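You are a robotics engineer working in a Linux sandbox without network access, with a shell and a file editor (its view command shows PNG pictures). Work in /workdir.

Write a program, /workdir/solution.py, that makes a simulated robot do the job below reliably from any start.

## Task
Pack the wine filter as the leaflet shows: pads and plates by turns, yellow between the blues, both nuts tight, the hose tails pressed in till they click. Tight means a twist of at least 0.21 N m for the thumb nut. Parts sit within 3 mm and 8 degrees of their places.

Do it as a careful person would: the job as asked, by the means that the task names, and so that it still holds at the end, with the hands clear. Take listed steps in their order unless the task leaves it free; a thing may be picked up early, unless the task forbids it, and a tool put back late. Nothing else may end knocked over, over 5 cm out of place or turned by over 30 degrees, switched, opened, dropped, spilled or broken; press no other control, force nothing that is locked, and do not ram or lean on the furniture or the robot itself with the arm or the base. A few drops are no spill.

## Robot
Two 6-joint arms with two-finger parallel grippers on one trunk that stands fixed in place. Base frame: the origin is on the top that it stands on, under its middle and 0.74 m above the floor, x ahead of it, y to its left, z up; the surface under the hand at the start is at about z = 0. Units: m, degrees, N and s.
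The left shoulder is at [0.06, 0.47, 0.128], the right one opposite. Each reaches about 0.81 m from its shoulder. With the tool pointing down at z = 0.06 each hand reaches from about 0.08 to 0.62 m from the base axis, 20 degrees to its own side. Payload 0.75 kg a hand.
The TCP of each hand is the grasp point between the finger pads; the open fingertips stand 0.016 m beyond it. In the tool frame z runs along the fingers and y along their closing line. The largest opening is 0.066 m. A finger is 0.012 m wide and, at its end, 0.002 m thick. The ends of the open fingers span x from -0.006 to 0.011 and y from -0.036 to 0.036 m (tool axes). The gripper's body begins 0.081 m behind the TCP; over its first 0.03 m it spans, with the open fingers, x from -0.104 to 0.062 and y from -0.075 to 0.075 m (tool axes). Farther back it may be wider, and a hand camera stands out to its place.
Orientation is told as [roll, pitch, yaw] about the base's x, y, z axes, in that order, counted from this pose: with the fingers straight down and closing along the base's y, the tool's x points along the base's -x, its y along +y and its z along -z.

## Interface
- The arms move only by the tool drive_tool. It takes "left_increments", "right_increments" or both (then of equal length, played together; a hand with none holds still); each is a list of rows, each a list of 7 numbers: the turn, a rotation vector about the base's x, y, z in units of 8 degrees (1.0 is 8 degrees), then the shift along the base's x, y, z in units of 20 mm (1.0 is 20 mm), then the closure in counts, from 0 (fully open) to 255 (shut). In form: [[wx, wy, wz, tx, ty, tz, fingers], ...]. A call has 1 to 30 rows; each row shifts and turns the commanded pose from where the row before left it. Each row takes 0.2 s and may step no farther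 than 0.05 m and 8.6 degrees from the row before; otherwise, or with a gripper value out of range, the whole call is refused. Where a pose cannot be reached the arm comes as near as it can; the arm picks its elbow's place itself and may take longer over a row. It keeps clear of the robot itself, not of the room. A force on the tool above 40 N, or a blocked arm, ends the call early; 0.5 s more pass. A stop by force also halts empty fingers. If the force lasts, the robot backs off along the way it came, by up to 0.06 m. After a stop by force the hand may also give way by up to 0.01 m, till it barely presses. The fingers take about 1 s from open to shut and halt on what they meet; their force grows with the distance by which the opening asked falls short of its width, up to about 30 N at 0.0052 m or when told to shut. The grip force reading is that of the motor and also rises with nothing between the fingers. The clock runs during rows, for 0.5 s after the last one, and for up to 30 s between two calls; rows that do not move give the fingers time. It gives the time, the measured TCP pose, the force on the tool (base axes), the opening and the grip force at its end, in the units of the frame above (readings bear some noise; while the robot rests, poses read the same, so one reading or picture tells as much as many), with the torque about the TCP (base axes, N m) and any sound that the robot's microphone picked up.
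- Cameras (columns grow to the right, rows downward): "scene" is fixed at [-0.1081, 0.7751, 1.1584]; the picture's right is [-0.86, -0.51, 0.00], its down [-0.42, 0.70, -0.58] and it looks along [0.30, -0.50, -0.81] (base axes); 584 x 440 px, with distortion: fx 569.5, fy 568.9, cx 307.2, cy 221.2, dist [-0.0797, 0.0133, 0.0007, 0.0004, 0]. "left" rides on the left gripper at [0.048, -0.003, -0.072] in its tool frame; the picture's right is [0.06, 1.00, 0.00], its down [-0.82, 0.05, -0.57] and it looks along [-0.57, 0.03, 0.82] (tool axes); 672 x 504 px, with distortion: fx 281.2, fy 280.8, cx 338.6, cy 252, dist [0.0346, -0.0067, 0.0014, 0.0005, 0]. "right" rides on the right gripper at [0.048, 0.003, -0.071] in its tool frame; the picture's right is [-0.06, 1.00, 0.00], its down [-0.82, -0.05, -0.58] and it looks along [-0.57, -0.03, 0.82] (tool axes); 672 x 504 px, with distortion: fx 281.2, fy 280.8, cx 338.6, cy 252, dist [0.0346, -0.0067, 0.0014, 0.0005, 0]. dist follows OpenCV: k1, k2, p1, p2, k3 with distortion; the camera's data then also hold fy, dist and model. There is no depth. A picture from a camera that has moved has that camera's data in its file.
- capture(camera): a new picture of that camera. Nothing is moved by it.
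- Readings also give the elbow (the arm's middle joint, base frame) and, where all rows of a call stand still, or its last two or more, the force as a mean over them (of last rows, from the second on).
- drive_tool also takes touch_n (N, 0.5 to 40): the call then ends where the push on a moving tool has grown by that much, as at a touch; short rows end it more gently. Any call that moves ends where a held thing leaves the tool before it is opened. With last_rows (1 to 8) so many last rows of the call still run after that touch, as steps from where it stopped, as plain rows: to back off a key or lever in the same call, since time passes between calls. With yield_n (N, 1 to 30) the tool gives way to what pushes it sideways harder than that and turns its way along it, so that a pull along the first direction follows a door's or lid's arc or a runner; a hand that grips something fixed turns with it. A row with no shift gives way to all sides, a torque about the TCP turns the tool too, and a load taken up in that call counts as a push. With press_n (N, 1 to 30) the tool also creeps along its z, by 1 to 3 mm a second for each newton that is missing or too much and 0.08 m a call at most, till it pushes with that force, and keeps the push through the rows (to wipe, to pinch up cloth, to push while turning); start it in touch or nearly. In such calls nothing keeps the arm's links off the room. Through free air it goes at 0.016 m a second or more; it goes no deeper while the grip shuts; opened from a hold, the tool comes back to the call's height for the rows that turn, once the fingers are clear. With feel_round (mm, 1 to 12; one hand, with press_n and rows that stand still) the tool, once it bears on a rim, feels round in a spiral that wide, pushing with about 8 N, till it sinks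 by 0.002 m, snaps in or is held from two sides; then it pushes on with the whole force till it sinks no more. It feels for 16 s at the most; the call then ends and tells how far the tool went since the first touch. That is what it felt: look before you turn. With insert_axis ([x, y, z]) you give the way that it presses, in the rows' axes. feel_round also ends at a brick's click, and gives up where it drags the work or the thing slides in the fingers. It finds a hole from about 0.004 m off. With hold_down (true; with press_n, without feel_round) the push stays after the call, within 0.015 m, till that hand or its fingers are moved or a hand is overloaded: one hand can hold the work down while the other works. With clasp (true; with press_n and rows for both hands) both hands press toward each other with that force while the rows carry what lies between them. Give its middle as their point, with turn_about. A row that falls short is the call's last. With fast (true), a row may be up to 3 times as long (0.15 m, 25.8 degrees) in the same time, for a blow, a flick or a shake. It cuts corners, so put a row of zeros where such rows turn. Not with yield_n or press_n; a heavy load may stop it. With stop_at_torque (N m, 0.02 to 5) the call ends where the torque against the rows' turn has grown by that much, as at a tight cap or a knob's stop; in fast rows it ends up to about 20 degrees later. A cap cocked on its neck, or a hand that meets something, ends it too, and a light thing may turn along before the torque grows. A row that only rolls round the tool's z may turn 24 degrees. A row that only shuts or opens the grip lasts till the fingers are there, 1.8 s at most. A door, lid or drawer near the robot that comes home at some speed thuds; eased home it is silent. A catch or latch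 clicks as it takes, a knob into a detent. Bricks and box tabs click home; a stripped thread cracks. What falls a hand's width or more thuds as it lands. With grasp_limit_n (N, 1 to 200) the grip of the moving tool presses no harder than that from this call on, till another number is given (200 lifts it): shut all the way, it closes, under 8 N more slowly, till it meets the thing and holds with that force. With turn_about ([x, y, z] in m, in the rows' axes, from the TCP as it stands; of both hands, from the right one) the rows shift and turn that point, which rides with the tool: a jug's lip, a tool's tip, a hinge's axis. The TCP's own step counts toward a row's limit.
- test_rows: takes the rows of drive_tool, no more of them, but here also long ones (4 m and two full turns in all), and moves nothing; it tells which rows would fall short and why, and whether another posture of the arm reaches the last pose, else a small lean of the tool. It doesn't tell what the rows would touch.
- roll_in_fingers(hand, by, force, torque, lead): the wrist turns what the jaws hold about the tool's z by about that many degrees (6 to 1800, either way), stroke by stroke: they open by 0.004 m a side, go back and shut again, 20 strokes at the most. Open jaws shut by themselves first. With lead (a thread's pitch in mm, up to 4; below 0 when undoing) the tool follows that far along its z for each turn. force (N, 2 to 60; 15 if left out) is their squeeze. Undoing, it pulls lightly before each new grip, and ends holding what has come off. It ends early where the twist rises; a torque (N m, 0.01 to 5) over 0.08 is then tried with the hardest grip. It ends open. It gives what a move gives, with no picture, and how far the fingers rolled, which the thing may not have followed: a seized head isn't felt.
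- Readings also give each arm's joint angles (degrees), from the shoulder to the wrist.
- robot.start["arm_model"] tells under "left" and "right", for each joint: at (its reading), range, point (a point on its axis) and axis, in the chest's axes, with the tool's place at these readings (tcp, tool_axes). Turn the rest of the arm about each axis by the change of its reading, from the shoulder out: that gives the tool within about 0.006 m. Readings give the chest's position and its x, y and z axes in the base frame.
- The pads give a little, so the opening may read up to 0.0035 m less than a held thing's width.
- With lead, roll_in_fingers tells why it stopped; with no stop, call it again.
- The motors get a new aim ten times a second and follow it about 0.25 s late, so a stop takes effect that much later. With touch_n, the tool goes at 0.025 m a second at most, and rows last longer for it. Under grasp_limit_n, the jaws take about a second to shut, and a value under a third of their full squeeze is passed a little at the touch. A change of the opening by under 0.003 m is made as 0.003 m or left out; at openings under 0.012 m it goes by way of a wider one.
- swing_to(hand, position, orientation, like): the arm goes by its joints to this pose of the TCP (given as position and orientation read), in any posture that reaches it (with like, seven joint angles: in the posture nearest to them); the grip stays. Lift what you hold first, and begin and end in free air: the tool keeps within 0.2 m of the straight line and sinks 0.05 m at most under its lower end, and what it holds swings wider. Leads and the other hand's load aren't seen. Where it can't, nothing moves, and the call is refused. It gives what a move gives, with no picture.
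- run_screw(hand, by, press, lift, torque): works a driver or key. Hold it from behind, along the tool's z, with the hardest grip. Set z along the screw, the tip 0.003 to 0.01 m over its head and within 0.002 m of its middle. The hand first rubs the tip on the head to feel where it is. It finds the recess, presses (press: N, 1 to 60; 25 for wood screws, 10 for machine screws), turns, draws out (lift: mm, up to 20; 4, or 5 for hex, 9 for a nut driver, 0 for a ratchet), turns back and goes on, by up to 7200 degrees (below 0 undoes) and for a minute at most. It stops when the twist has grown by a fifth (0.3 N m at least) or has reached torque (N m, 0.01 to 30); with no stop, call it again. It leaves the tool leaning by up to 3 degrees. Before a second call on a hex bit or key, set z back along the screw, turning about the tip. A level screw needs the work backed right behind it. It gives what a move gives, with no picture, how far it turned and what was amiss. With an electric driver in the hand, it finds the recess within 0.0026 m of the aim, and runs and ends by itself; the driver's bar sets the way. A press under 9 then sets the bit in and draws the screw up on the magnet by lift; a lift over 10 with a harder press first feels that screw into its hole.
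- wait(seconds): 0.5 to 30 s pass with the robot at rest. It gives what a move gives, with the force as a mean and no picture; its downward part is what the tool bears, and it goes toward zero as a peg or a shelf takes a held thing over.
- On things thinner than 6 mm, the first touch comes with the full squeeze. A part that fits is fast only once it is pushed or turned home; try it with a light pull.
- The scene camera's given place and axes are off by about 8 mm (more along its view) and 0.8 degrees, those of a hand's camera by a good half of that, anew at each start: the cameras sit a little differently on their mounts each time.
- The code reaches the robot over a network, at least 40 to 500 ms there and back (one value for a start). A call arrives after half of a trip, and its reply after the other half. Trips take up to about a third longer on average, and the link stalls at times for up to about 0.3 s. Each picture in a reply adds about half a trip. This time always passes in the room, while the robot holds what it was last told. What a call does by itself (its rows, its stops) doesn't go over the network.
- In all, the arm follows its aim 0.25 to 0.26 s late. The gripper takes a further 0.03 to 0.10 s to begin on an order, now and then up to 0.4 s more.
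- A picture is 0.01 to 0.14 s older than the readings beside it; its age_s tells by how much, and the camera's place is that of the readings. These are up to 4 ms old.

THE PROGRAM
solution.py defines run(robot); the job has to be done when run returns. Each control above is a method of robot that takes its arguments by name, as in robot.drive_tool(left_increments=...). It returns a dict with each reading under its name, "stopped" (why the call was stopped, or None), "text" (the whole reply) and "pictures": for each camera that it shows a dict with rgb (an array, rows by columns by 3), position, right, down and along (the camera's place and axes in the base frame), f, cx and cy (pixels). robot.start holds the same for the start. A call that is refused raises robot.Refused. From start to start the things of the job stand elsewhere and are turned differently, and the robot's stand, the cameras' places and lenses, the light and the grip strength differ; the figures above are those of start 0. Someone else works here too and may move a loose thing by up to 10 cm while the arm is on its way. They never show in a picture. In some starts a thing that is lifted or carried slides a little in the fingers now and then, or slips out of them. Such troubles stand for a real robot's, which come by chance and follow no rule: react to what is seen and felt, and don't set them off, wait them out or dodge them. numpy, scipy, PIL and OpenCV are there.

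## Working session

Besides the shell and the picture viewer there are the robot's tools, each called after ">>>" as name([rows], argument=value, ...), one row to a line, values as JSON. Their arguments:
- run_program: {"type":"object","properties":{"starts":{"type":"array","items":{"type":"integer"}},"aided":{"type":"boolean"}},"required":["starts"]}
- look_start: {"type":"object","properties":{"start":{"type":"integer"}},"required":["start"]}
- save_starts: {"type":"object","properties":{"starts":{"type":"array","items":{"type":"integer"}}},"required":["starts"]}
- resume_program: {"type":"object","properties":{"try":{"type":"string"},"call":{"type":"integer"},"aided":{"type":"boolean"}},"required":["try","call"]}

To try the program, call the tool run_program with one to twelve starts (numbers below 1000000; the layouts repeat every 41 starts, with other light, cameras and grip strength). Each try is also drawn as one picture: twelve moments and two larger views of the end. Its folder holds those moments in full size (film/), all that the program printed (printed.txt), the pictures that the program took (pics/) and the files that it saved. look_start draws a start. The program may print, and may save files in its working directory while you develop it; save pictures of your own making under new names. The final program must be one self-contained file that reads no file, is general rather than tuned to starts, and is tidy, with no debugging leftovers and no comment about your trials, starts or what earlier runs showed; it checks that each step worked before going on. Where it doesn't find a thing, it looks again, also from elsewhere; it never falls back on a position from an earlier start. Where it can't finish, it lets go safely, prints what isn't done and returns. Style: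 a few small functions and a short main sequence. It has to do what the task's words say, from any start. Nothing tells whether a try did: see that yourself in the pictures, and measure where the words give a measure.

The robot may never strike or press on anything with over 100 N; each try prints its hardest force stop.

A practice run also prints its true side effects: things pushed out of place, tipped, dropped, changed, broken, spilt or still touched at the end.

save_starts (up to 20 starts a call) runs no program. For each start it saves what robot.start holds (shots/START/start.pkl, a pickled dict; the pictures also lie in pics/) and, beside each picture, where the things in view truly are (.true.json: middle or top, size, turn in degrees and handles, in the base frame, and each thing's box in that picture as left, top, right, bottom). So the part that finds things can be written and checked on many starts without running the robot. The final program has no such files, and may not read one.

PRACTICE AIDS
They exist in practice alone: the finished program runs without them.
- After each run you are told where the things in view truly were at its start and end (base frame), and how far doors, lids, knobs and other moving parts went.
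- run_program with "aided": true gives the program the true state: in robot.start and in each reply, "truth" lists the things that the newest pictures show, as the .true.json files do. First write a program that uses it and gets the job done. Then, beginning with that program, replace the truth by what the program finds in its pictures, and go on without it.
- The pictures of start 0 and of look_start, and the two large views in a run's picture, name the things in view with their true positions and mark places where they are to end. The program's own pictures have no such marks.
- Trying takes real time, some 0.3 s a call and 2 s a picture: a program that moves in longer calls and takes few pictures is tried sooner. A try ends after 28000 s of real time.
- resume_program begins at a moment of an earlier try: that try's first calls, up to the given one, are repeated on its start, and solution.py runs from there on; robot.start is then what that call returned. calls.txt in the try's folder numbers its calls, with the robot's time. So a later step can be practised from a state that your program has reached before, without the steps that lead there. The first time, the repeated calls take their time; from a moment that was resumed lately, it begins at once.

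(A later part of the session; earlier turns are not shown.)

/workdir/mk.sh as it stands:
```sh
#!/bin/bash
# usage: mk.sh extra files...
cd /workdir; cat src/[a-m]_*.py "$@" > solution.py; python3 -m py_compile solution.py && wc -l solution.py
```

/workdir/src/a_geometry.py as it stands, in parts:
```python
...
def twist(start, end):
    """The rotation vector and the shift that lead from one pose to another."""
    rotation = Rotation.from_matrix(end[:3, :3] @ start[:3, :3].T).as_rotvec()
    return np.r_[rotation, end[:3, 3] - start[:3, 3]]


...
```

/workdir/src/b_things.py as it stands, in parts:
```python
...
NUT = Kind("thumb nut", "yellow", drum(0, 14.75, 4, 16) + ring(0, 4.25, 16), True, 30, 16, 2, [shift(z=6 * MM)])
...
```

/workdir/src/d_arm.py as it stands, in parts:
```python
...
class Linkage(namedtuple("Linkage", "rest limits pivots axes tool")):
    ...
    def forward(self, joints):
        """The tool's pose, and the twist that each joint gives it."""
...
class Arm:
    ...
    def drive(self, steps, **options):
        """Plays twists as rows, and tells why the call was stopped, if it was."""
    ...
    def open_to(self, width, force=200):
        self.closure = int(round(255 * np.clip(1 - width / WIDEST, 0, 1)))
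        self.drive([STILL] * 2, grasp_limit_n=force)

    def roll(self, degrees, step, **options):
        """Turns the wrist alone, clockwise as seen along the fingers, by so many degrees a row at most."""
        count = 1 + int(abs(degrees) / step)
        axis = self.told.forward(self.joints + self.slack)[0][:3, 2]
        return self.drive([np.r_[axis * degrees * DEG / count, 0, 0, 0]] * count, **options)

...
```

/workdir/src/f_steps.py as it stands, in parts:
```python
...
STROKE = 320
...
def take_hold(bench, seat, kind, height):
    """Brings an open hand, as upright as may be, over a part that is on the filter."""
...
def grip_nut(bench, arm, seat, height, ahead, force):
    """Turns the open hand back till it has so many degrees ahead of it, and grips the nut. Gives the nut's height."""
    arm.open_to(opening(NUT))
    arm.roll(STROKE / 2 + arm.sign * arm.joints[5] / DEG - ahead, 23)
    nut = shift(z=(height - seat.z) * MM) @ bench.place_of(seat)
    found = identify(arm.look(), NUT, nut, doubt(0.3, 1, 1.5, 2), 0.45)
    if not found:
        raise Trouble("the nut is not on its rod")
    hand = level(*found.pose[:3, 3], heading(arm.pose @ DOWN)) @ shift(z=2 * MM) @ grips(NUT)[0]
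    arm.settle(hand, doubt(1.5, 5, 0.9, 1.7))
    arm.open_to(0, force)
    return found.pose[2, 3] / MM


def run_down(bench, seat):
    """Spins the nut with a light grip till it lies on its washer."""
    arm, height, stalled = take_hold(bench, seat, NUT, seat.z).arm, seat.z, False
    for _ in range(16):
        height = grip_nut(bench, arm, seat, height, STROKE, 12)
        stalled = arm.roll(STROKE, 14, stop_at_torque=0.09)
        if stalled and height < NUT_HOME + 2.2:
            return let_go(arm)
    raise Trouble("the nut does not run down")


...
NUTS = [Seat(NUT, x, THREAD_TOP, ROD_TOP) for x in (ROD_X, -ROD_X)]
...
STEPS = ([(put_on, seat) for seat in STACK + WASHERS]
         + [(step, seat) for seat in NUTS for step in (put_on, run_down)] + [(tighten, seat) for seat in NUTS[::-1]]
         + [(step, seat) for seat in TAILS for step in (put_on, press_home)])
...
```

```bash
cd /workdir && grep -n "STEP\|PRINT\|REPLY" runs/020_start0/log.txt | cut -c1-170; awk '/STEP 8 /,0' runs/020_start3/log.txt | cut -c1-150 | head -230
```

```text
17:  30     57 STEP 0 put_on filter pad 0 real 36
31:  54    101 STEP 1 put_on blue filter plate 0 real 75
45:  84    150 STEP 2 put_on filter pad 0 real 121
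59: 106    188 STEP 3 put_on yellow filter plate 0 real 162
72: 130    229 STEP 4 put_on filter pad 0 real 199
86: 153    269 STEP 5 put_on blue filter plate 0 real 240
100: 181    314 STEP 6 put_on filter pad 0 real 279
114: 209    362 STEP 7 put_on pressure plate 0 real 331
127: 233    404 STEP 8 put_on thick washer 72 real 365
140: 256    441 STEP 9 put_on thick washer -72 real 406
155: 284    480 STEP 10 put_on thumb nut 72 real 456
168: 310    519 STEP 11 run_down thumb nut 72 real 496
190: 368    642   REPLY stopped in row 17 (left hand): the torque grew by the amount asked; the commanded pose is now the measured one heard None
192: 370    645 STEP 12 put_on thumb nut -72 real 629
205: 396    687 STEP 13 run_down thumb nut -72 real 670
227: 456    813   REPLY stopped in row 17 (right hand): the torque grew by the amount asked; the commanded pose is now the measured one heard None
229: 458    816 STEP 14 tighten thumb nut -72 real 808
239: 474    834 PRINT thumb nut: tight at 0.35 N m
240: 476    837 STEP 15 tighten thumb nut 72 real 843
252: 492    861 PRINT thumb nut: tight at 0.34 N m
253: 494    864 STEP 16 put_on hose tail 24 real 892
267: 514    892 STEP 17 press_home hose tail 24 real 929
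271: 522    904   REPLY None heard snap
272: 524    907 STEP 18 put_on hose tail -24 real 952
286: 548    938 STEP 19 press_home hose tail -24 real 990
293: 569    968   REPLY None heard snap
294: 571    971 PRINT The filter is packed.
 227    462 STEP 8 put_on thick washer 72 real 425
 227    462   v48 search washer (264.7 53.1 11.1 h-0 t0.7) d [0.6 0.2 -0.0 | 2.7 -0.9 -0.9] s0.82 n70
 227    462   plan ('left', 'lean', -12, 'x', 0, '(264.7 53.1 11.1 h0 t0.0)', '(374.3 40.4 97.4 h-0 t0.0)')
 231    475   v60 pick washer (261.2 57.4 15.6 h-0 t0.3) d [-0.3 -0.2 -0.0 | -3.6 4.3 4.6] s0.80 n67
 233    477   v61 pick washer (260.6 57.1 16.4 h-0 t0.0) d [-0.0 -0.0 -0.0 | -0.6 -0.3 0.7] s0.81 n68
 237    483   shut 22.0 [-1.2  5.8  1.7]
 237    483   picked [0.0 0.0 0.3 | -0.8 -0.3 -0.3]
 240    488   v62 in_hand washer (1.8 -0.4 10.5 h-180 t168.0) d [0.0 0.0 -0.0 | 0.1 -0.1 -0.1] s0.80 n49
 240    488   v62 in_hand washer (1.8 -0.4 10.4 h-180 t167.8) d [0.0 0.2 -0.0 | 0.1 -0.1 -0.2] s0.80 n49
 243    497   wiggled [-0.6 -1.0 -0.3 | 2.2 -1.4 8.5] [ 3.  -3.6 14.2]
 244    497   v63 in_hand washer (1.4 -0.4 11.1 h-180 t167.9) d [-0.0 0.1 0.0 | -0.4 -0.0 0.6] s0.74 n45
 244    497   v63 in_hand washer (1.8 -0.4 10.4 h-180 t166.9) d [-0.0 1.1 0.0 | 0.1 -0.0 -0.1] s0.73 n44
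 248    508   wiggled [0.3 0.0 -0.0 | -0.5 0.1 -2.1] [-3.6  7.7 -0.6]
 249    508   v64 in_hand washer (1.4 -0.4 11.0 h-180 t167.9) d [-0.0 0.1 0.0 | 0.0 -0.0 -0.1] s0.63 n38
 249    508   v64 in_hand washer (1.8 -0.4 10.5 h-180 t167.1) d [-0.0 0.8 0.0 | 0.4 -0.0 -0.6] s0.64 n39
 252    512   v65 sighted washer (373.6 40.3 81.8 h86 t0.0) d [-0.0 -0.0 0.0 | -0.7 -0.1 -0.2] s0.65 n54
 252    512 STEP 9 put_on thick washer -72 real 489
 252    512   v20 search washer (229.2 -88.1 13.1 h-0 t0.1) d [0.0 -0.1 -0.0 | 1.2 -0.1 1.1] s0.86 n72
 252    512   plan ('right', 'lean', 0, 'x', 2, '(229.2 -88.1 13.1 h0 t0.0)', '(363.6 -103.2 97.4 h-0 t0.0)')
 256    523   v66 pick washer (227.4 -89.2 16.7 h0 t0.5) d [0.1 -0.5 0.0 | -1.9 -1.0 3.6] s0.73 n61
 258    525   v67 pick washer (226.9 -88.9 17.0 h0 t0.0) d [-0.0 0.0 -0.0 | -0.5 0.2 0.3] s0.87 n72
 262    532   shut 22.2 [0.  0.3 2.6]
 262    532   picked [-0.0 0.1 -0.1 | 0.7 0.5 -0.6]
 265    537   v68 in_hand washer (3.4 0.2 10.8 h180 t179.9) d [0.0 0.0 -0.0 | 0.1 -0.3 0.4] s0.86 n52
 265    537   v68 in_hand washer (3.4 0.2 10.7 h180 t179.7) d [0.0 0.3 -0.0 | 0.2 -0.3 0.3] s0.86 n52
 272    551   wiggled [-0.3 0.2 0.2 | -0.7 0.2 -0.7] [-0.7 -2.4  2. ]
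 273    551   v69 in_hand washer (3.4 0.2 10.8 h180 t179.9) d [0.0 0.0 -0.0 | 0.0 -0.0 0.0] s0.80 n48
 273    551   v69 in_hand washer (3.4 0.2 10.7 h180 t179.8) d [0.0 0.1 -0.0 | 0.0 -0.0 -0.0] s0.80 n48
 277    556   v70 sighted washer (363.7 -103.1 82.5 h86 t0.0) d [0.0 -0.0 -0.0 | 0.1 0.1 0.5] s0.70 n58
 277    556 STEP 10 put_on thumb nut 72 real 540
 277    556   v47 search nut (264.2 125.8 3.5 h0 t0.2) d [-0.2 0.1 0.0 | 4.2 -4.2 -2.5] s0.94 n94
 277    556   plan ('left', 'lean', 0, 'x', 0, '(264.2 125.8 3.5 h0 t0.0)', '(374.3 40.4 97.4 h-0 t0.0)')
 281    567   v71 pick nut (261.5 128.7 7.5 h0 t1.2) d [-0.5 -1.1 0.0 | -2.7 2.8 4.0] s0.83 n81
 283    569   v72 pick nut (260.7 128.4 8.1 h0 t0.1) d [0.0 -0.1 -0.0 | -0.8 -0.2 0.6] s0.80 n78
 287    575   shut 29.0 [0.1 0.4 3.3]
 287    575   picked [0.4 0.1 -0.5 | -0.6 -0.3 -0.7]
 290    580   v73 in_hand nut (-0.4 -0.4 17.5 h180 t179.6) d [0.0 -0.1 -0.0 | 0.1 -0.1 0.2] s0.74 n60
 290    580   v73 in_hand nut (-0.8 -0.4 17.7 h180 t179.2) d [0.0 -0.9 0.0 | -0.2 -0.1 0.4] s0.76 n62
 294    591   wiggled [-0.2 0.0 -0.1 | -0.3 -0.9 2.7] [  8.7 -11.8   1.1]
 295    591   v74 in_hand nut (-0.5 -0.4 17.5 h180 t179.5) d [0.0 -0.1 -0.0 | -0.1 0.0 0.1] s0.80 n65
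 295    591   v74 in_hand nut (-0.7 -0.4 17.7 h180 t179.3) d [0.0 -0.6 0.0 | -0.3 0.0 0.2] s0.82 n66
 298    595   v75 sighted nut (373.9 40.3 93.1 h86 t0.1) d [-0.0 -0.1 0.0 | -0.5 -0.1 -0.9] s0.83 n81
 298    595 STEP 11 run_down thumb nut 72 real 577
 298    595   plan ('left', 'lean', 0, 'x', 0, '(374.3 40.4 94.0 h-0 t0.0)', '(374.3 40.4 94.0 h-0 t0.0)')
 303    601   v76 grip_nut nut (374.5 40.6 93.1 h86 t0.0) d [0.0 0.0 0.0 | 0.2 0.2 -0.9] s0.80 n78
 306    607   shut 28.5 [ 5.3 -6.8  1.9]
 307    616   roll 320 j6 -160 m 0.01 f [ 2.1 -2.2  0.2] w28.5 (374.9 39.8 113.7 h-33 t179.7)
 310    621   v77 grip_nut nut (374.4 40.7 91.9 h86 t0.0) d [0.0 -0.0 -0.0 | 0.0 0.3 -1.3] s0.79 n77
 313    626   shut 29.5 [ 3.1 -3.2  0.2]
 314    631   REPLY stopped in row 10 (left hand): the held thing left the tool; the commanded pose is now the measured one heard None
 314    631   roll 320 j6 25 m -0.02 f [ 0.2 -0.8  1.3] w0.0 (375.0 39.3 127.6 h152 t179.7)
 317    636   v78 grip_nut nut (374.2 40.4 91.5 h86 t0.0) d [0.0 0.0 -0.0 | -0.1 0.0 -0.4] s0.76 n74
 319    640   shut 28.8 [  8.  -12.5   0.2]
 320    646   roll 320 j6 -159 m 0.04 f [  6.8 -10.2   1. ] w28.5 (376.0 39.4 117.2 h-32 t179.0)
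 323    651   v79 grip_nut nut (374.3 40.8 90.3 h86 t0.0) d [-0.0 -0.0 -0.0 | -0.0 0.5 -1.1] s0.71 n69
 328    659   shut 29.5 [-7.4  9.8  0. ]
 329    669   roll 320 j6 -159 m 0.04 f [-3.1  4.9 -0.1] w29.3 (374.7 39.3 107.4 h-32 t178.7)
 332    674   v80 grip_nut nut (374.2 40.8 89.6 h86 t0.0) d [0.0 0.0 -0.0 | -0.2 0.4 -0.7] s0.76 n74
 335    680   shut 29.0 [-6.6 10.  -0.1]
 336    686   roll 320 j6 -161 m 0.02 f [ 4.3 -6.7  8.5] w28.8 (373.7 40.6 108.3 h-34 t178.7)
 339    692   v81 grip_nut nut (374.5 40.6 88.5 h86 t0.0) d [-0.0 0.0 -0.0 | 0.1 0.2 -1.1] s0.73 n71
 344    699   shut 29.5 [ 5.5 -7.7 -0.1]
 345    706   roll 320 j6 -160 m 0.03 f [ 4.9 -7.2  1.5] w28.5 (374.8 39.8 116.0 h-33 t179.3)
 348    712   v82 grip_nut nut (374.3 40.9 87.6 h86 t0.0) d [-0.0 -0.0 -0.0 | -0.1 0.5 -0.8] s0.67 n65
 352    718   shut 29.5 [ 4.5 -5.6  0.6]
 353    723   REPLY stopped in row 11 (left hand): the held thing left the tool; the commanded pose is now the measured one heard None
 353    723   roll 320 j6 14 m 0.00 f [ 2.2 -1.2  2.2] w7.5 (372.4 41.8 120.1 h141 t178.3)
 355    726 STEP 12 put_on thumb nut -72 real 696
 355    726   v20 search nut (215.9 -145.0 5.2 h-0 t0.8) d [0.6 -0.6 -0.0 | 1.9 3.0 -0.8] s0.92 n92
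 355    726   plan ('right', 'lean', 0, 'x', 0, '(215.9 -145.0 5.2 h-0 t0.0)', '(363.6 -103.2 97.4 h-0 t0.0)')
 359    736   v83 pick nut (214.1 -145.9 8.4 h0 t0.7) d [-0.6 -0.4 0.0 | -1.8 -0.9 3.2] s0.92 n88
 361    738   v84 pick nut (213.9 -145.4 8.8 h0 t0.1) d [-0.0 -0.1 0.0 | -0.2 0.5 0.4] s0.84 n81
 365    745   shut 28.3 [-0.2  0.5  5.9]
 365    745   picked [-0.1 0.1 -0.4 | -0.5 0.4 -0.8]
 368    750   v85 in_hand nut (-0.3 0.3 17.8 h180 t179.9) d [0.0 -0.1 0.0 | 0.2 -0.0 0.7] s0.80 n56
 368    750   v85 in_hand nut (-0.7 0.3 18.1 h180 t178.9) d [0.0 -1.2 0.0 | -0.2 -0.0 1.0] s0.82 n62
 375    764   wiggled [0.0 0.0 0.4 | -0.5 -0.1 1.3] [-0.3 -0.3  1.2]
 376    764   v86 in_hand nut (-0.3 0.3 17.7 h180 t179.8) d [0.0 -0.1 0.0 | 0.0 -0.0 -0.1] s0.76 n54
 376    764   v86 in_hand nut (-0.7 0.3 18.0 h180 t179.0) d [-0.0 -1.0 -0.0 | -0.4 0.0 0.2] s0.80 n61
 379    768   v87 sighted nut (363.6 -103.0 93.7 h86 t0.0) d [0.0 0.0 0.0 | 0.0 0.2 -0.3] s0.82 n79
 379    768 STEP 13 run_down thumb nut -72 real 734
 379    768   plan ('right', 'lean', 0, 'x', 0, '(363.6 -103.2 94.0 h-0 t0.0)', '(363.6 -103.2 94.0 h-0 t0.0)')
 384    775   v88 grip_nut nut (363.5 -103.2 94.0 h86 t0.0) d [-0.0 0.0 -0.0 | -0.1 0.0 0.0] s0.80 n78
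 387    780   shut 28.8 [2.8 4.4 0.5]
 388    789   roll 320 j6 159 m 0.04 f [8.3 8.8 4.7] w28.8 (364.1 -101.8 114.5 h74 t179.2)
 391    794   v89 grip_nut nut (363.6 -103.3 92.6 h86 t0.0) d [0.0 -0.0 -0.0 | 0.0 -0.1 -1.4] s0.75 n73
 395    801   shut 29.5 [1.2 0.8 2.7]
 396    806   roll 320 j6 160 m 0.04 f [6.9 7.5 6.5] w29.5 (363.6 -103.3 111.1 h73 t178.9)
 399    812   v90 grip_nut nut (363.6 -103.3 92.0 h86 t0.0) d [-0.0 -0.0 0.0 | -0.0 -0.1 -0.7] s0.73 n71
 402    817   shut 28.8 [-3.9 -4.3 -0.7]
 403    823   roll 320 j6 160 m 0.02 f [0.4 1.6 3.8] w28.5 (363.8 -103.2 109.5 h73 t178.7)
 406    829   v91 grip_nut nut (363.5 -103.2 90.4 h86 t0.0) d [0.0 -0.0 0.0 | -0.1 0.0 -1.6] s0.74 n71
 409    834   shut 29.5 [-1.6 -2.9 -0.4]
 410    840   roll 320 j6 160 m 0.04 f [3.8 3.3 6.5] w29.5 (363.6 -103.4 107.3 h73 t178.8)
 413    845   v92 grip_nut nut (363.6 -103.4 89.5 h86 t0.0) d [0.0 0.0 0.0 | -0.0 -0.2 -0.9] s0.72 n71
 416    851   shut 29.3 [-6.1 -8.6 -0.5]
 417    859   roll 320 j6 160 m 0.06 f [2.7 3.2 6.5] w28.8 (363.8 -102.7 105.0 h73 t178.7)
 420    864   v93 grip_nut nut (363.6 -103.1 88.6 h86 t0.0) d [0.0 -0.0 0.0 | -0.0 0.2 -0.9] s0.68 n66
 425    872   shut 29.5 [1.5 2.3 0.6]
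 426    880   roll 320 j6 160 m 0.04 f [4.9 5.6 3.1] w29.5 (363.7 -102.1 114.9 h74 t179.2)
 429    885   v94 grip_nut nut (363.7 -103.4 87.6 h86 t0.0) d [-0.0 -0.0 -0.0 | 0.1 -0.2 -1.0] s0.69 n67
 432    891   shut 29.0 [ 2.8  3.5 -0.9]
 433    897   REPLY stopped in row 18 (right hand): the torque grew by the amount asked; the commanded pose is now the measured one heard None
 433    897   roll 320 j6 75 m -0.12 f [-0.4 -0.2 -0.1] w28.8 (360.8 -102.4 110.3 h159 t179.3)
 435    900 STEP 14 tighten thumb nut -72 real 870
 435    900   plan ('right', 'lean', 0, 'x', 0, '(363.6 -103.2 86.0 h-0 t0.0)', '(363.6 -103.2 86.0 h-0 t0.0)')
 440    907   v95 grip_nut nut (363.2 -102.9 86.2 h86 t0.0) d [0.0 -0.0 0.0 | -0.4 0.3 0.2] s0.70 n69
 447    916   shut 29.0 [3.2 2.7 0.2]
 448    918   roll 10 j6 -21 m 0.18 f [ 3.7  4.  -0.5] w29.0 (363.4 -102.8 107.1 h-105 t179.8)
 449    919   roll 5 j6 -16 m 0.14 f [ 3.5  2.5 -3.3] w29.0 (363.4 -102.8 107.1 h-110 t179.7)
 450    921   roll 10 j6 -6 m 0.17 f [-2.9 -1.8 -5. ] w29.0 (363.4 -102.8 107.2 h-120 t179.7)
 451    922   roll 5 j6 -1 m 0.19 f [-2.3 -3.  -5. ] w29.0 (363.4 -102.9 107.2 h-125 t179.6)
 452    924   roll 5 j6 4 m 0.18 f [-2.4 -1.6 -3.2] w29.0 (363.3 -103.0 107.2 h-130 t179.6)
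 453    925   roll 5 j6 9 m 0.23 f [-1.2 -2.1 -1.2] w29.0 (363.3 -103.0 107.2 h-135 t179.6)
 454    927   roll 5 j6 14 m 0.10 f [ 3.7  3.5 -0.3] w28.3 (362.9 -103.2 107.4 h-140 t179.6)
 455    928   roll 10 j6 24 m 0.22 f [-1.3 -1.7 -0.8] w28.3 (363.1 -103.0 107.4 h-150 t179.4)
 456    930   roll 5 j6 29 m 0.24 f [ 4.7  4.6 -0.1] w28.0 (363.0 -103.0 107.5 h-155 t179.3)
 457    931   roll 5 j6 34 m 0.27 f [ 0.1  0.5 -2.7] w28.0 (363.1 -103.0 107.5 h-159 t179.2)
 458    933   roll 5 j6 39 m 0.22 f [-1.7 -2.4 -3.5] w28.0 (363.0 -102.9 107.5 h-164 t179.1)
 459    934   roll 5 j6 44 m 0.28 f [-1.3 -2.1 -4.1] w28.0 (362.9 -102.9 107.5 h-170 t179.1)
 460    935   roll 5 j6 49 m 0.31 f [-0.5 -1.  -2.4] w28.3 (362.9 -102.9 107.6 h-174 t178.9)
 461    937   roll 5 j6 54 m 0.33 f [2.4 1.4 0.2] w28.3 (362.8 -102.8 107.6 h-179 t178.8)
 462    938   roll 5 j6 59 m 0.34 f [-2.8 -3.1 -4.6] w28.3 (362.8 -102.7 107.6 h176 t178.7)
 463    940   roll 5 j6 63 m 0.33 f [-2.8 -2.7 -5.2] w28.3 (362.8 -102.7 107.6 h171 t178.7)
 463    940 PRINT thumb nut: tight at 0.33 N m
 465    943 STEP 15 tighten thumb nut 72 real 983
 465    943   plan ('left', 'lean', 0, 'x', 0, '(374.3 40.4 86.0 h-0 t0.0)', '(374.3 40.4 86.0 h-0 t0.0)')
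 471    956   v96 grip_nut nut (374.1 40.3 86.7 h86 t0.0) d [-0.0 0.0 -0.0 | -0.3 -0.0 0.7] s0.77 n75
 475    961   shut 28.5 [ 4.7 -5.  -0.6]
 476    963   roll 10 j6 21 m 0.05 f [ 10.  -12.5   1.3] w28.5 (373.4 40.6 106.5 h148 t179.8)
 477    965   roll 10 j6 10 m 0.06 f [ 6.9 -9.2 -0.5] w28.3 (373.5 40.7 106.5 h137 t179.9)
 478    966   roll 10 j6 0 m 0.03 f [-1.1  1.7 -1.7] w28.3 (373.5 40.9 106.4 h127 t180.0)
 479    968   roll 10 j6 -10 m 0.08 f [-4.9  6.4 -8.5] w28.3 (373.5 41.6 106.5 h117 t179.7)
 480    969   roll 10 j6 -20 m 0.02 f [ 2.8 -1.9 -3.9] w28.3 (373.7 41.7 106.5 h108 t179.6)
 481    971   roll 10 j6 -30 m 0.04 f [-6.4  7.6 -8.7] w28.3 (373.8 41.7 106.5 h98 t179.6)
 482    972   roll 10 j6 -40 m 0.07 f [ 0.2  0.7 -5.7] w28.3 (374.2 41.4 106.5 h87 t179.5)
 483    974   roll 10 j6 -50 m 0.07 f [ 3.2 -5.2 -0.2] w28.3 (374.4 41.4 106.4 h77 t179.5)
 484    976   roll 10 j6 -60 m 0.06 f [ 1.7 -2.2 -7.2] w28.3 (374.5 41.4 106.5 h68 t179.5)
 485    977   roll 10 j6 -70 m 0.08 f [-4.8  6.9 -7.5] w28.3 (374.5 41.5 106.5 h58 t179.2)
 486    979   roll 10 j6 -80 m 0.06 f [-0.3  0.4 -7.9] w28.3 (374.7 41.4 106.4 h48 t179.1)
 487    981   roll 10 j6 -90 m 0.04 f [-1.3  2.1 -8.2] w28.3 (374.8 41.3 106.4 h37 t179.1)
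 488    982   roll 10 j6 -100 m 0.12 f [-3.   3.4 -9.7] w28.3 (374.9 41.1 106.4 h28 t179.1)
 489    984   roll 10 j6 -110 m 0.06 f [ 3.4 -4.6 -5.2] w28.3 (375.2 40.9 106.6 h17 t179.1)
 490    985   roll 10 j6 -120 m 0.09 f [-2.9  4.2 -9.8] w28.3 (375.2 40.7 106.7 h8 t179.0)
 491    987   roll 10 j6 -130 m 0.03 f [ 4.9 -5.8 -0.7] w28.3 (375.2 40.4 106.7 h-2 t179.0)
 492    988   roll 10 j6 -140 m 0.02 f [-1.9  1.1 -7.4] w28.3 (375.1 40.1 106.8 h-12 t178.9)
 493    990   roll 10 j6 -150 m 0.08 f [-1.   1.3 -5.9] w28.3 (375.1 40.0 106.8 h-22 t178.9)
 494    992   roll 10 j6 -160 m 0.06 f [ 5.  -6.5 -1.7] w28.3 (374.9 39.8 106.8 h-32 t178.9)
 495    993   roll 10 j6 -170 m 0.07 f [-3.3  4.9 -9.9] w28.3 (374.8 39.7 106.9 h-42 t178.8)
 498    998   v97 grip_nut nut (373.6 39.9 86.3 h86 t0.0) d [-0.0 -0.0 0.0 | -0.7 -0.4 0.3] s0.70 n69
 502   1003   shut 28.8 [ 10.  -13.5   0.7]
 503   1005   roll 10 j6 20 m 0.01 f [  9.7 -13.3  -0.2] w28.8 (374.8 39.9 108.9 h147 t179.6)
 504   1007   roll 10 j6 10 m 0.04 f [ 2.2 -3.  -1.4] w28.8 (374.7 39.7 108.9 h137 t179.6)
 505   1008   roll 10 j6 0 m 0.06 f [ 6.5 -8.5  0.8] w28.8 (374.6 39.6 108.9 h127 t179.6)
 506   1010   roll 10 j6 -10 m 0.05 f [-6.3  7.6 -9.7] w28.8 (374.4 39.4 108.7 h117 t179.6)
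 507   1011   roll 10 j6 -20 m 0.05 f [ 6.7 -8.9  0. ] w28.8 (374.2 39.3 108.6 h107 t179.7)
 508   1013   roll 10 j6 -30 m 0.05 f [ 6.8 -9.2 -0.1] w28.8 (374.0 39.3 108.5 h97 t179.7)
 509   1014   roll 10 j6 -40 m 0.06 f [ 5.8 -7.5 -0.3] w28.8 (373.9 39.3 108.5 h87 t179.7)
 510   1016   roll 10 j6 -50 m 0.05 f [ 1.6 -1.6 -3.2] w28.8 (373.7 39.3 108.8 h77 t179.7)
 511   1018   roll 10 j6 -60 m 0.03 f [-6.8  8.1 -9.8] w28.8 (373.6 39.3 108.8 h67 t179.6)
 512   1019   roll 10 j6 -70 m 0.06 f [ 4.2 -6.1  0. ] w28.8 (373.4 39.4 108.7 h57 t179.5)
 513   1021   roll 10 j6 -80 m 0.06 f [-1.1  1.7 -3.6] w28.8 (373.3 39.6 108.8 h47 t179.3)
 514   1022   roll 10 j6 -90 m 0.08 f [-1.2  2.5 -6.9] w28.8 (373.2 39.7 108.8 h37 t179.3)
 515   1024   roll 10 j6 -100 m 0.06 f [-1.5  1.4 -6.4] w28.8 (373.0 40.0 108.9 h27 t179.2)
 516   1026   roll 10 j6 -110 m 0.10 f [-7.9  9.6 -9. ] w28.8 (372.9 40.2 108.8 h17 t179.0)
 517   1027   roll 10 j6 -120 m 0.06 f [-2.1  1.8 -6. ] w28.8 (372.9 40.3 108.8 h7 t178.9)
 518   1029   roll 10 j6 -130 m 0.08 f [-7.7  9.3 -7.1] w28.8 (372.9 40.5 108.8 h-3 t178.8)
 519   1030   roll 10 j6 -140 m 0.07 f [-4.8  5.7 -7.6] w28.8 (373.1 40.6 108.8 h-13 t178.7)
 520   1032   roll 10 j6 -150 m 0.10 f [-0.6 -1.2  0.3] w28.8 (373.2 40.8 108.8 h-23 t178.7)
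 521   1034   roll 10 j6 -160 m 0.14 f [-7.4 11.  -9.1] w28.8 (373.3 41.0 108.9 h-32 t178.5)
 522   1035   roll 10 j6 -170 m 0.23 f [-8.  10.8 -8.3] w28.8 (373.4 41.1 108.9 h-42 t178.5)
 525   1040   v98 grip_nut nut (373.5 40.2 85.5 h86 t0.0) d [0.0 0.0 -0.0 | -0.8 -0.1 -0.5] s0.70 n69
 532   1049   shut 29.0 [-6.8  9.8  0.3]
 533   1050   roll 10 j6 22 m 0.21 f [-4.7  6.6 -1.1] w29.0 (373.6 40.5 104.3 h149 t179.7)
 534   1052   roll 5 j6 16 m 0.26 f [-3.6  6.   0.2] w29.0 (373.6 40.5 104.3 h143 t179.7)
 535   1053   roll 5 j6 12 m 0.23 f [-1.9  2.5 -0.1] w29.0 (373.7 40.6 104.3 h139 t179.7)
 536   1054   roll 5 j6 6 m 0.13 f [-2.7  4.1  2. ] w28.3 (373.2 41.1 104.1 h133 t179.5)
 537   1056   roll 10 j6 -3 m 0.25 f [ 4.2 -6.4  9.2] w28.0 (373.5 40.9 104.1 h124 t179.4)
 538   1058   roll 5 j6 -8 m 0.28 f [-7.8 10.5  0. ] w28.0 (373.6 40.9 104.1 h119 t179.3)
 539   1059   roll 5 j6 -13 m 0.29 f [-3.   3.2  0. ] w28.0 (373.7 40.8 104.0 h114 t179.3)
 540   1060   roll 5 j6 -18 m 0.34 f [-7.   8.8 -1. ] w28.0 (373.8 40.9 104.0 h109 t179.2)
 541   1062   roll 5 j6 -23 m 0.30 f [ 5.7 -7.3  8.8] w28.0 (373.8 40.9 104.0 h104 t179.2)
 542   1063   roll 5 j6 -28 m 0.36 f [-3.1  6.3  1.2] w28.3 (373.9 40.8 103.8 h99 t179.1)
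 542   1063 PRINT thumb nut: tight at 0.33 N m
 544   1066 STEP 16 put_on hose tail 24 real 1197
 544   1066   v48 search tail (253.3 0.6 2.5 h0 t1.6) d [1.4 0.9 0.1 | -8.7 14.6 -6.5] s0.78 n75
 544   1066   plan ('right', 'lean', -12, 'x', 0, '(253.3 0.6 2.5 h0 t0.0)', '(370.8 -7.5 85.0 h-0 t0.0)')
 548   1078   v99 pick tail (249.7 8.6 10.3 h0 t0.2) d [0.2 -0.0 0.0 | -3.6 8.0 7.8] s0.89 n84
 550   1080   v100 pick tail (249.6 8.5 10.4 h-0 t0.1) d [0.1 -0.0 -0.0 | -0.1 -0.1 0.0] s0.82 n78
 556   1089   shut 16.5 [1.6 5.1 0.5]
 556   1089   picked [-0.3 0.1 -0.0 | 0.4 0.5 -0.0]
 559   1094   v101 in_hand tail (7.1 0.3 29.0 h180 t167.8) d [-0.0 0.1 0.0 | 0.4 -0.1 0.4] s0.81 n55
 559   1094   v101 in_hand tail (7.2 0.3 29.2 h180 t167.4) d [-0.0 0.5 0.0 | 0.5 -0.1 0.6] s0.82 n56
 560   1094   v102 socket_seen plate (369.7 -30.2 69.9 h86 t0.1) d [-0.0 -0.1 0.1 | 0.7 1.2 -0.1] s0.78 n326
 566   1107   wiggled [-0.3 -0.2 0.1 | -0.5 -0.1 -0.8] [-0.1 -0.1  4.2]
 567   1107   v103 in_hand tail (7.1 0.3 29.0 h180 t167.7) d [0.0 0.0 -0.0 | 0.0 -0.0 -0.0] s0.86 n58
 567   1107   v103 in_hand tail (7.1 0.3 29.1 h180 t167.6) d [0.0 0.2 -0.0 | 0.0 -0.0 0.1] s0.86 n59
 570   1111   v104 sighted tail (370.9 -6.6 85.1 h86 t0.1) d [0.0 -0.0 -0.0 | 0.2 0.9 1.6] s0.88 n82
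 570   1111 STEP 17 press_home hose tail 24 real 1246
 570   1111   plan ('right', 'lean', 0, 'x', 2, '(370.8 -7.5 83.5 h-0 t0.0)', '(370.8 -7.5 83.5 h-0 t0.0)')
 573   1115   v105 press_home tail (371.3 -6.5 84.8 h-0 t0.1) d [0.1 0.0 -0.0 | 0.6 1.0 1.3] s0.87 n81
 578   1123   shut 8.8 [ 9.6 12.7  1.1]
 580   1128   REPLY None heard snap
 581   1130 STEP 18 put_on hose tail -24 real 1275
 581   1130   v48 search tail (243.2 -48.8 0.9 h0 t1.5) d [1.5 0.3 0.1 | -6.8 15.2 -8.1] s0.81 n77
 581   1130   plan ('right', 'lean', -12, 'x', 0, '(243.2 -48.8 0.9 h0 t0.0)', '(367.2 -55.4 85.0 h-0 t0.0)')
 584   1135   v106 pick tail (238.4 -38.4 10.5 h-0 t0.2) d [0.2 0.1 -0.0 | -4.7 10.4 9.5] s0.89 n83
 586   1138   v107 pick tail (238.7 -38.2 10.2 h-0 t0.2) d [0.1 -0.1 -0.0 | 0.2 0.2 -0.3] s0.86 n82
 591   1145   shut 16.5 [-0.5 -4.2  1.3]
 591   1145   picked [-0.2 0.0 0.1 | 0.4 0.4 -1.9]
 594   1150   v108 in_hand tail (6.8 0.3 27.3 h-180 t167.9) d [-0.0 0.1 0.0 | 0.2 -0.1 0.6] s0.76 n51
 594   1150   v108 in_hand tail (6.9 0.3 27.5 h-180 t167.5) d [-0.1 0.5 0.0 | 0.3 -0.1 0.7] s0.77 n52
 595   1150   v109 socket_seen plate (369.9 -30.1 69.8 h86 t0.1) d [0.1 -0.1 0.2 | 0.9 1.3 -0.2] s0.66 n278
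 599   1162   wiggled [-0.0 -0.1 0.1 | -0.4 -0.2 0.5] [ 0.2 -0.5  1. ]
 600   1162   v110 in_hand tail (6.9 0.4 27.1 h-180 t167.8) d [-0.0 0.0 0.0 | 0.1 0.1 -0.2] s0.84 n56
 600   1162   v110 in_hand tail (6.9 0.3 27.2 h-180 t167.6) d [-0.0 0.3 0.0 | 0.1 0.0 -0.1] s0.85 n57
 603   1165   v111 sighted tail (367.6 -54.5 85.1 h86 t0.1) d [0.0 0.1 -0.0 | 0.4 0.9 1.6] s0.83 n78
 603   1165 STEP 19 press_home hose tail -24 real 1317
 603   1165   plan ('right', 'lean', 0, 'x', 2, '(367.2 -55.4 83.5 h-0 t0.0)', '(367.2 -55.4 83.5 h-0 t0.0)')
 606   1170   v112 press_home tail (367.8 -54.7 84.9 h-0 t0.1) d [-0.1 0.1 -0.0 | 0.7 0.6 1.4] s0.81 n76
 616   1183   shut 8.8 [-3.5 -4.9 -0.7]
 618   1189   REPLY None heard snap
 619   1190 PRINT The filter is packed.
```

View /workdir/runs/020_start3/film.png

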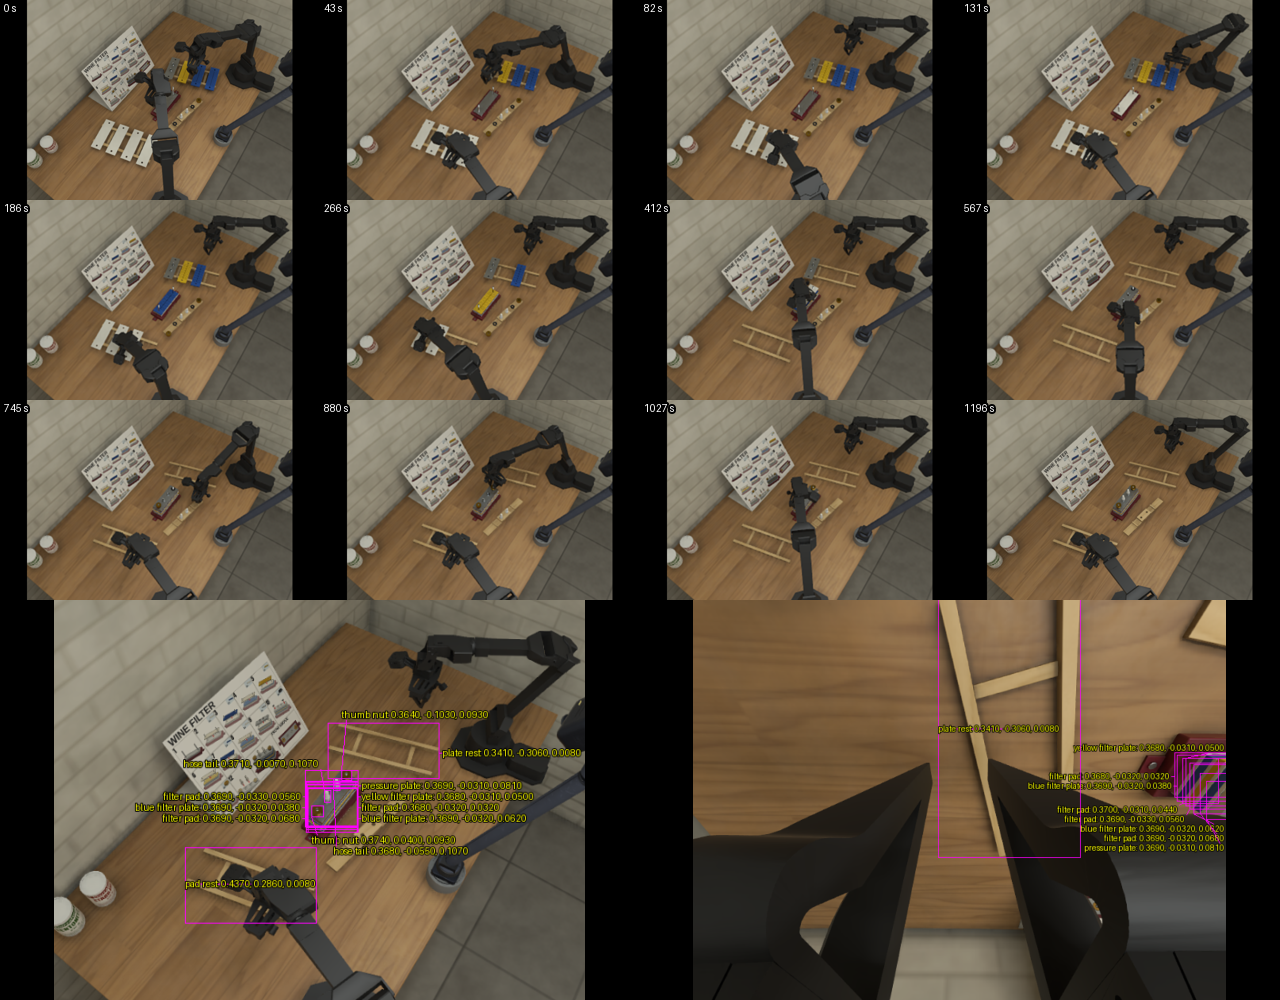

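```bash
cd /workdir && python3 - <<'E'
s=open('src/d_arm.py').read()
s=s.replace('''    def roll(self, degrees''','''    def ease(self):
        """Takes back the commands' lead, which would make the hand creep upward when it is shaken."""
        self.drive([twist(self.told.forward(self.joints + self.slack)[0], self.told.forward(self.joints)[0])])
        self.slack = np.zeros(6)

    def roll(self, degrees''')
open('src/d_arm.py','w').write(s)
s=open('src/f_steps.py').read()
s=s.replace('''    arm.open_to(0, force)
    return found''','''    arm.open_to(0, force)
    arm.ease()
    return found''')
s=s.replace('''    arm, height, stalled = take_hold(bench, seat, NUT, seat.z).arm, seat.z, False''','''    arm, height = take_hold(bench, seat, NUT, seat.z).arm, seat.z''')
s=s.replace('''        stalled = arm.roll(STROKE, 14, stop_at_torque=0.09)
        if stalled and height''','''        if "torque" in str(arm.roll(STROKE, 14, stop_at_torque=0.09)) and height''')
s=s.replace("[(tighten, seat) for seat in NUTS[::-1]]","[(tighten, seat) for seat in NUTS[::-1] * 2]")
open('src/f_steps.py','w').write(s)
E
./mk.sh tmp/x_log.py
```

```text
1092 solution.py
```

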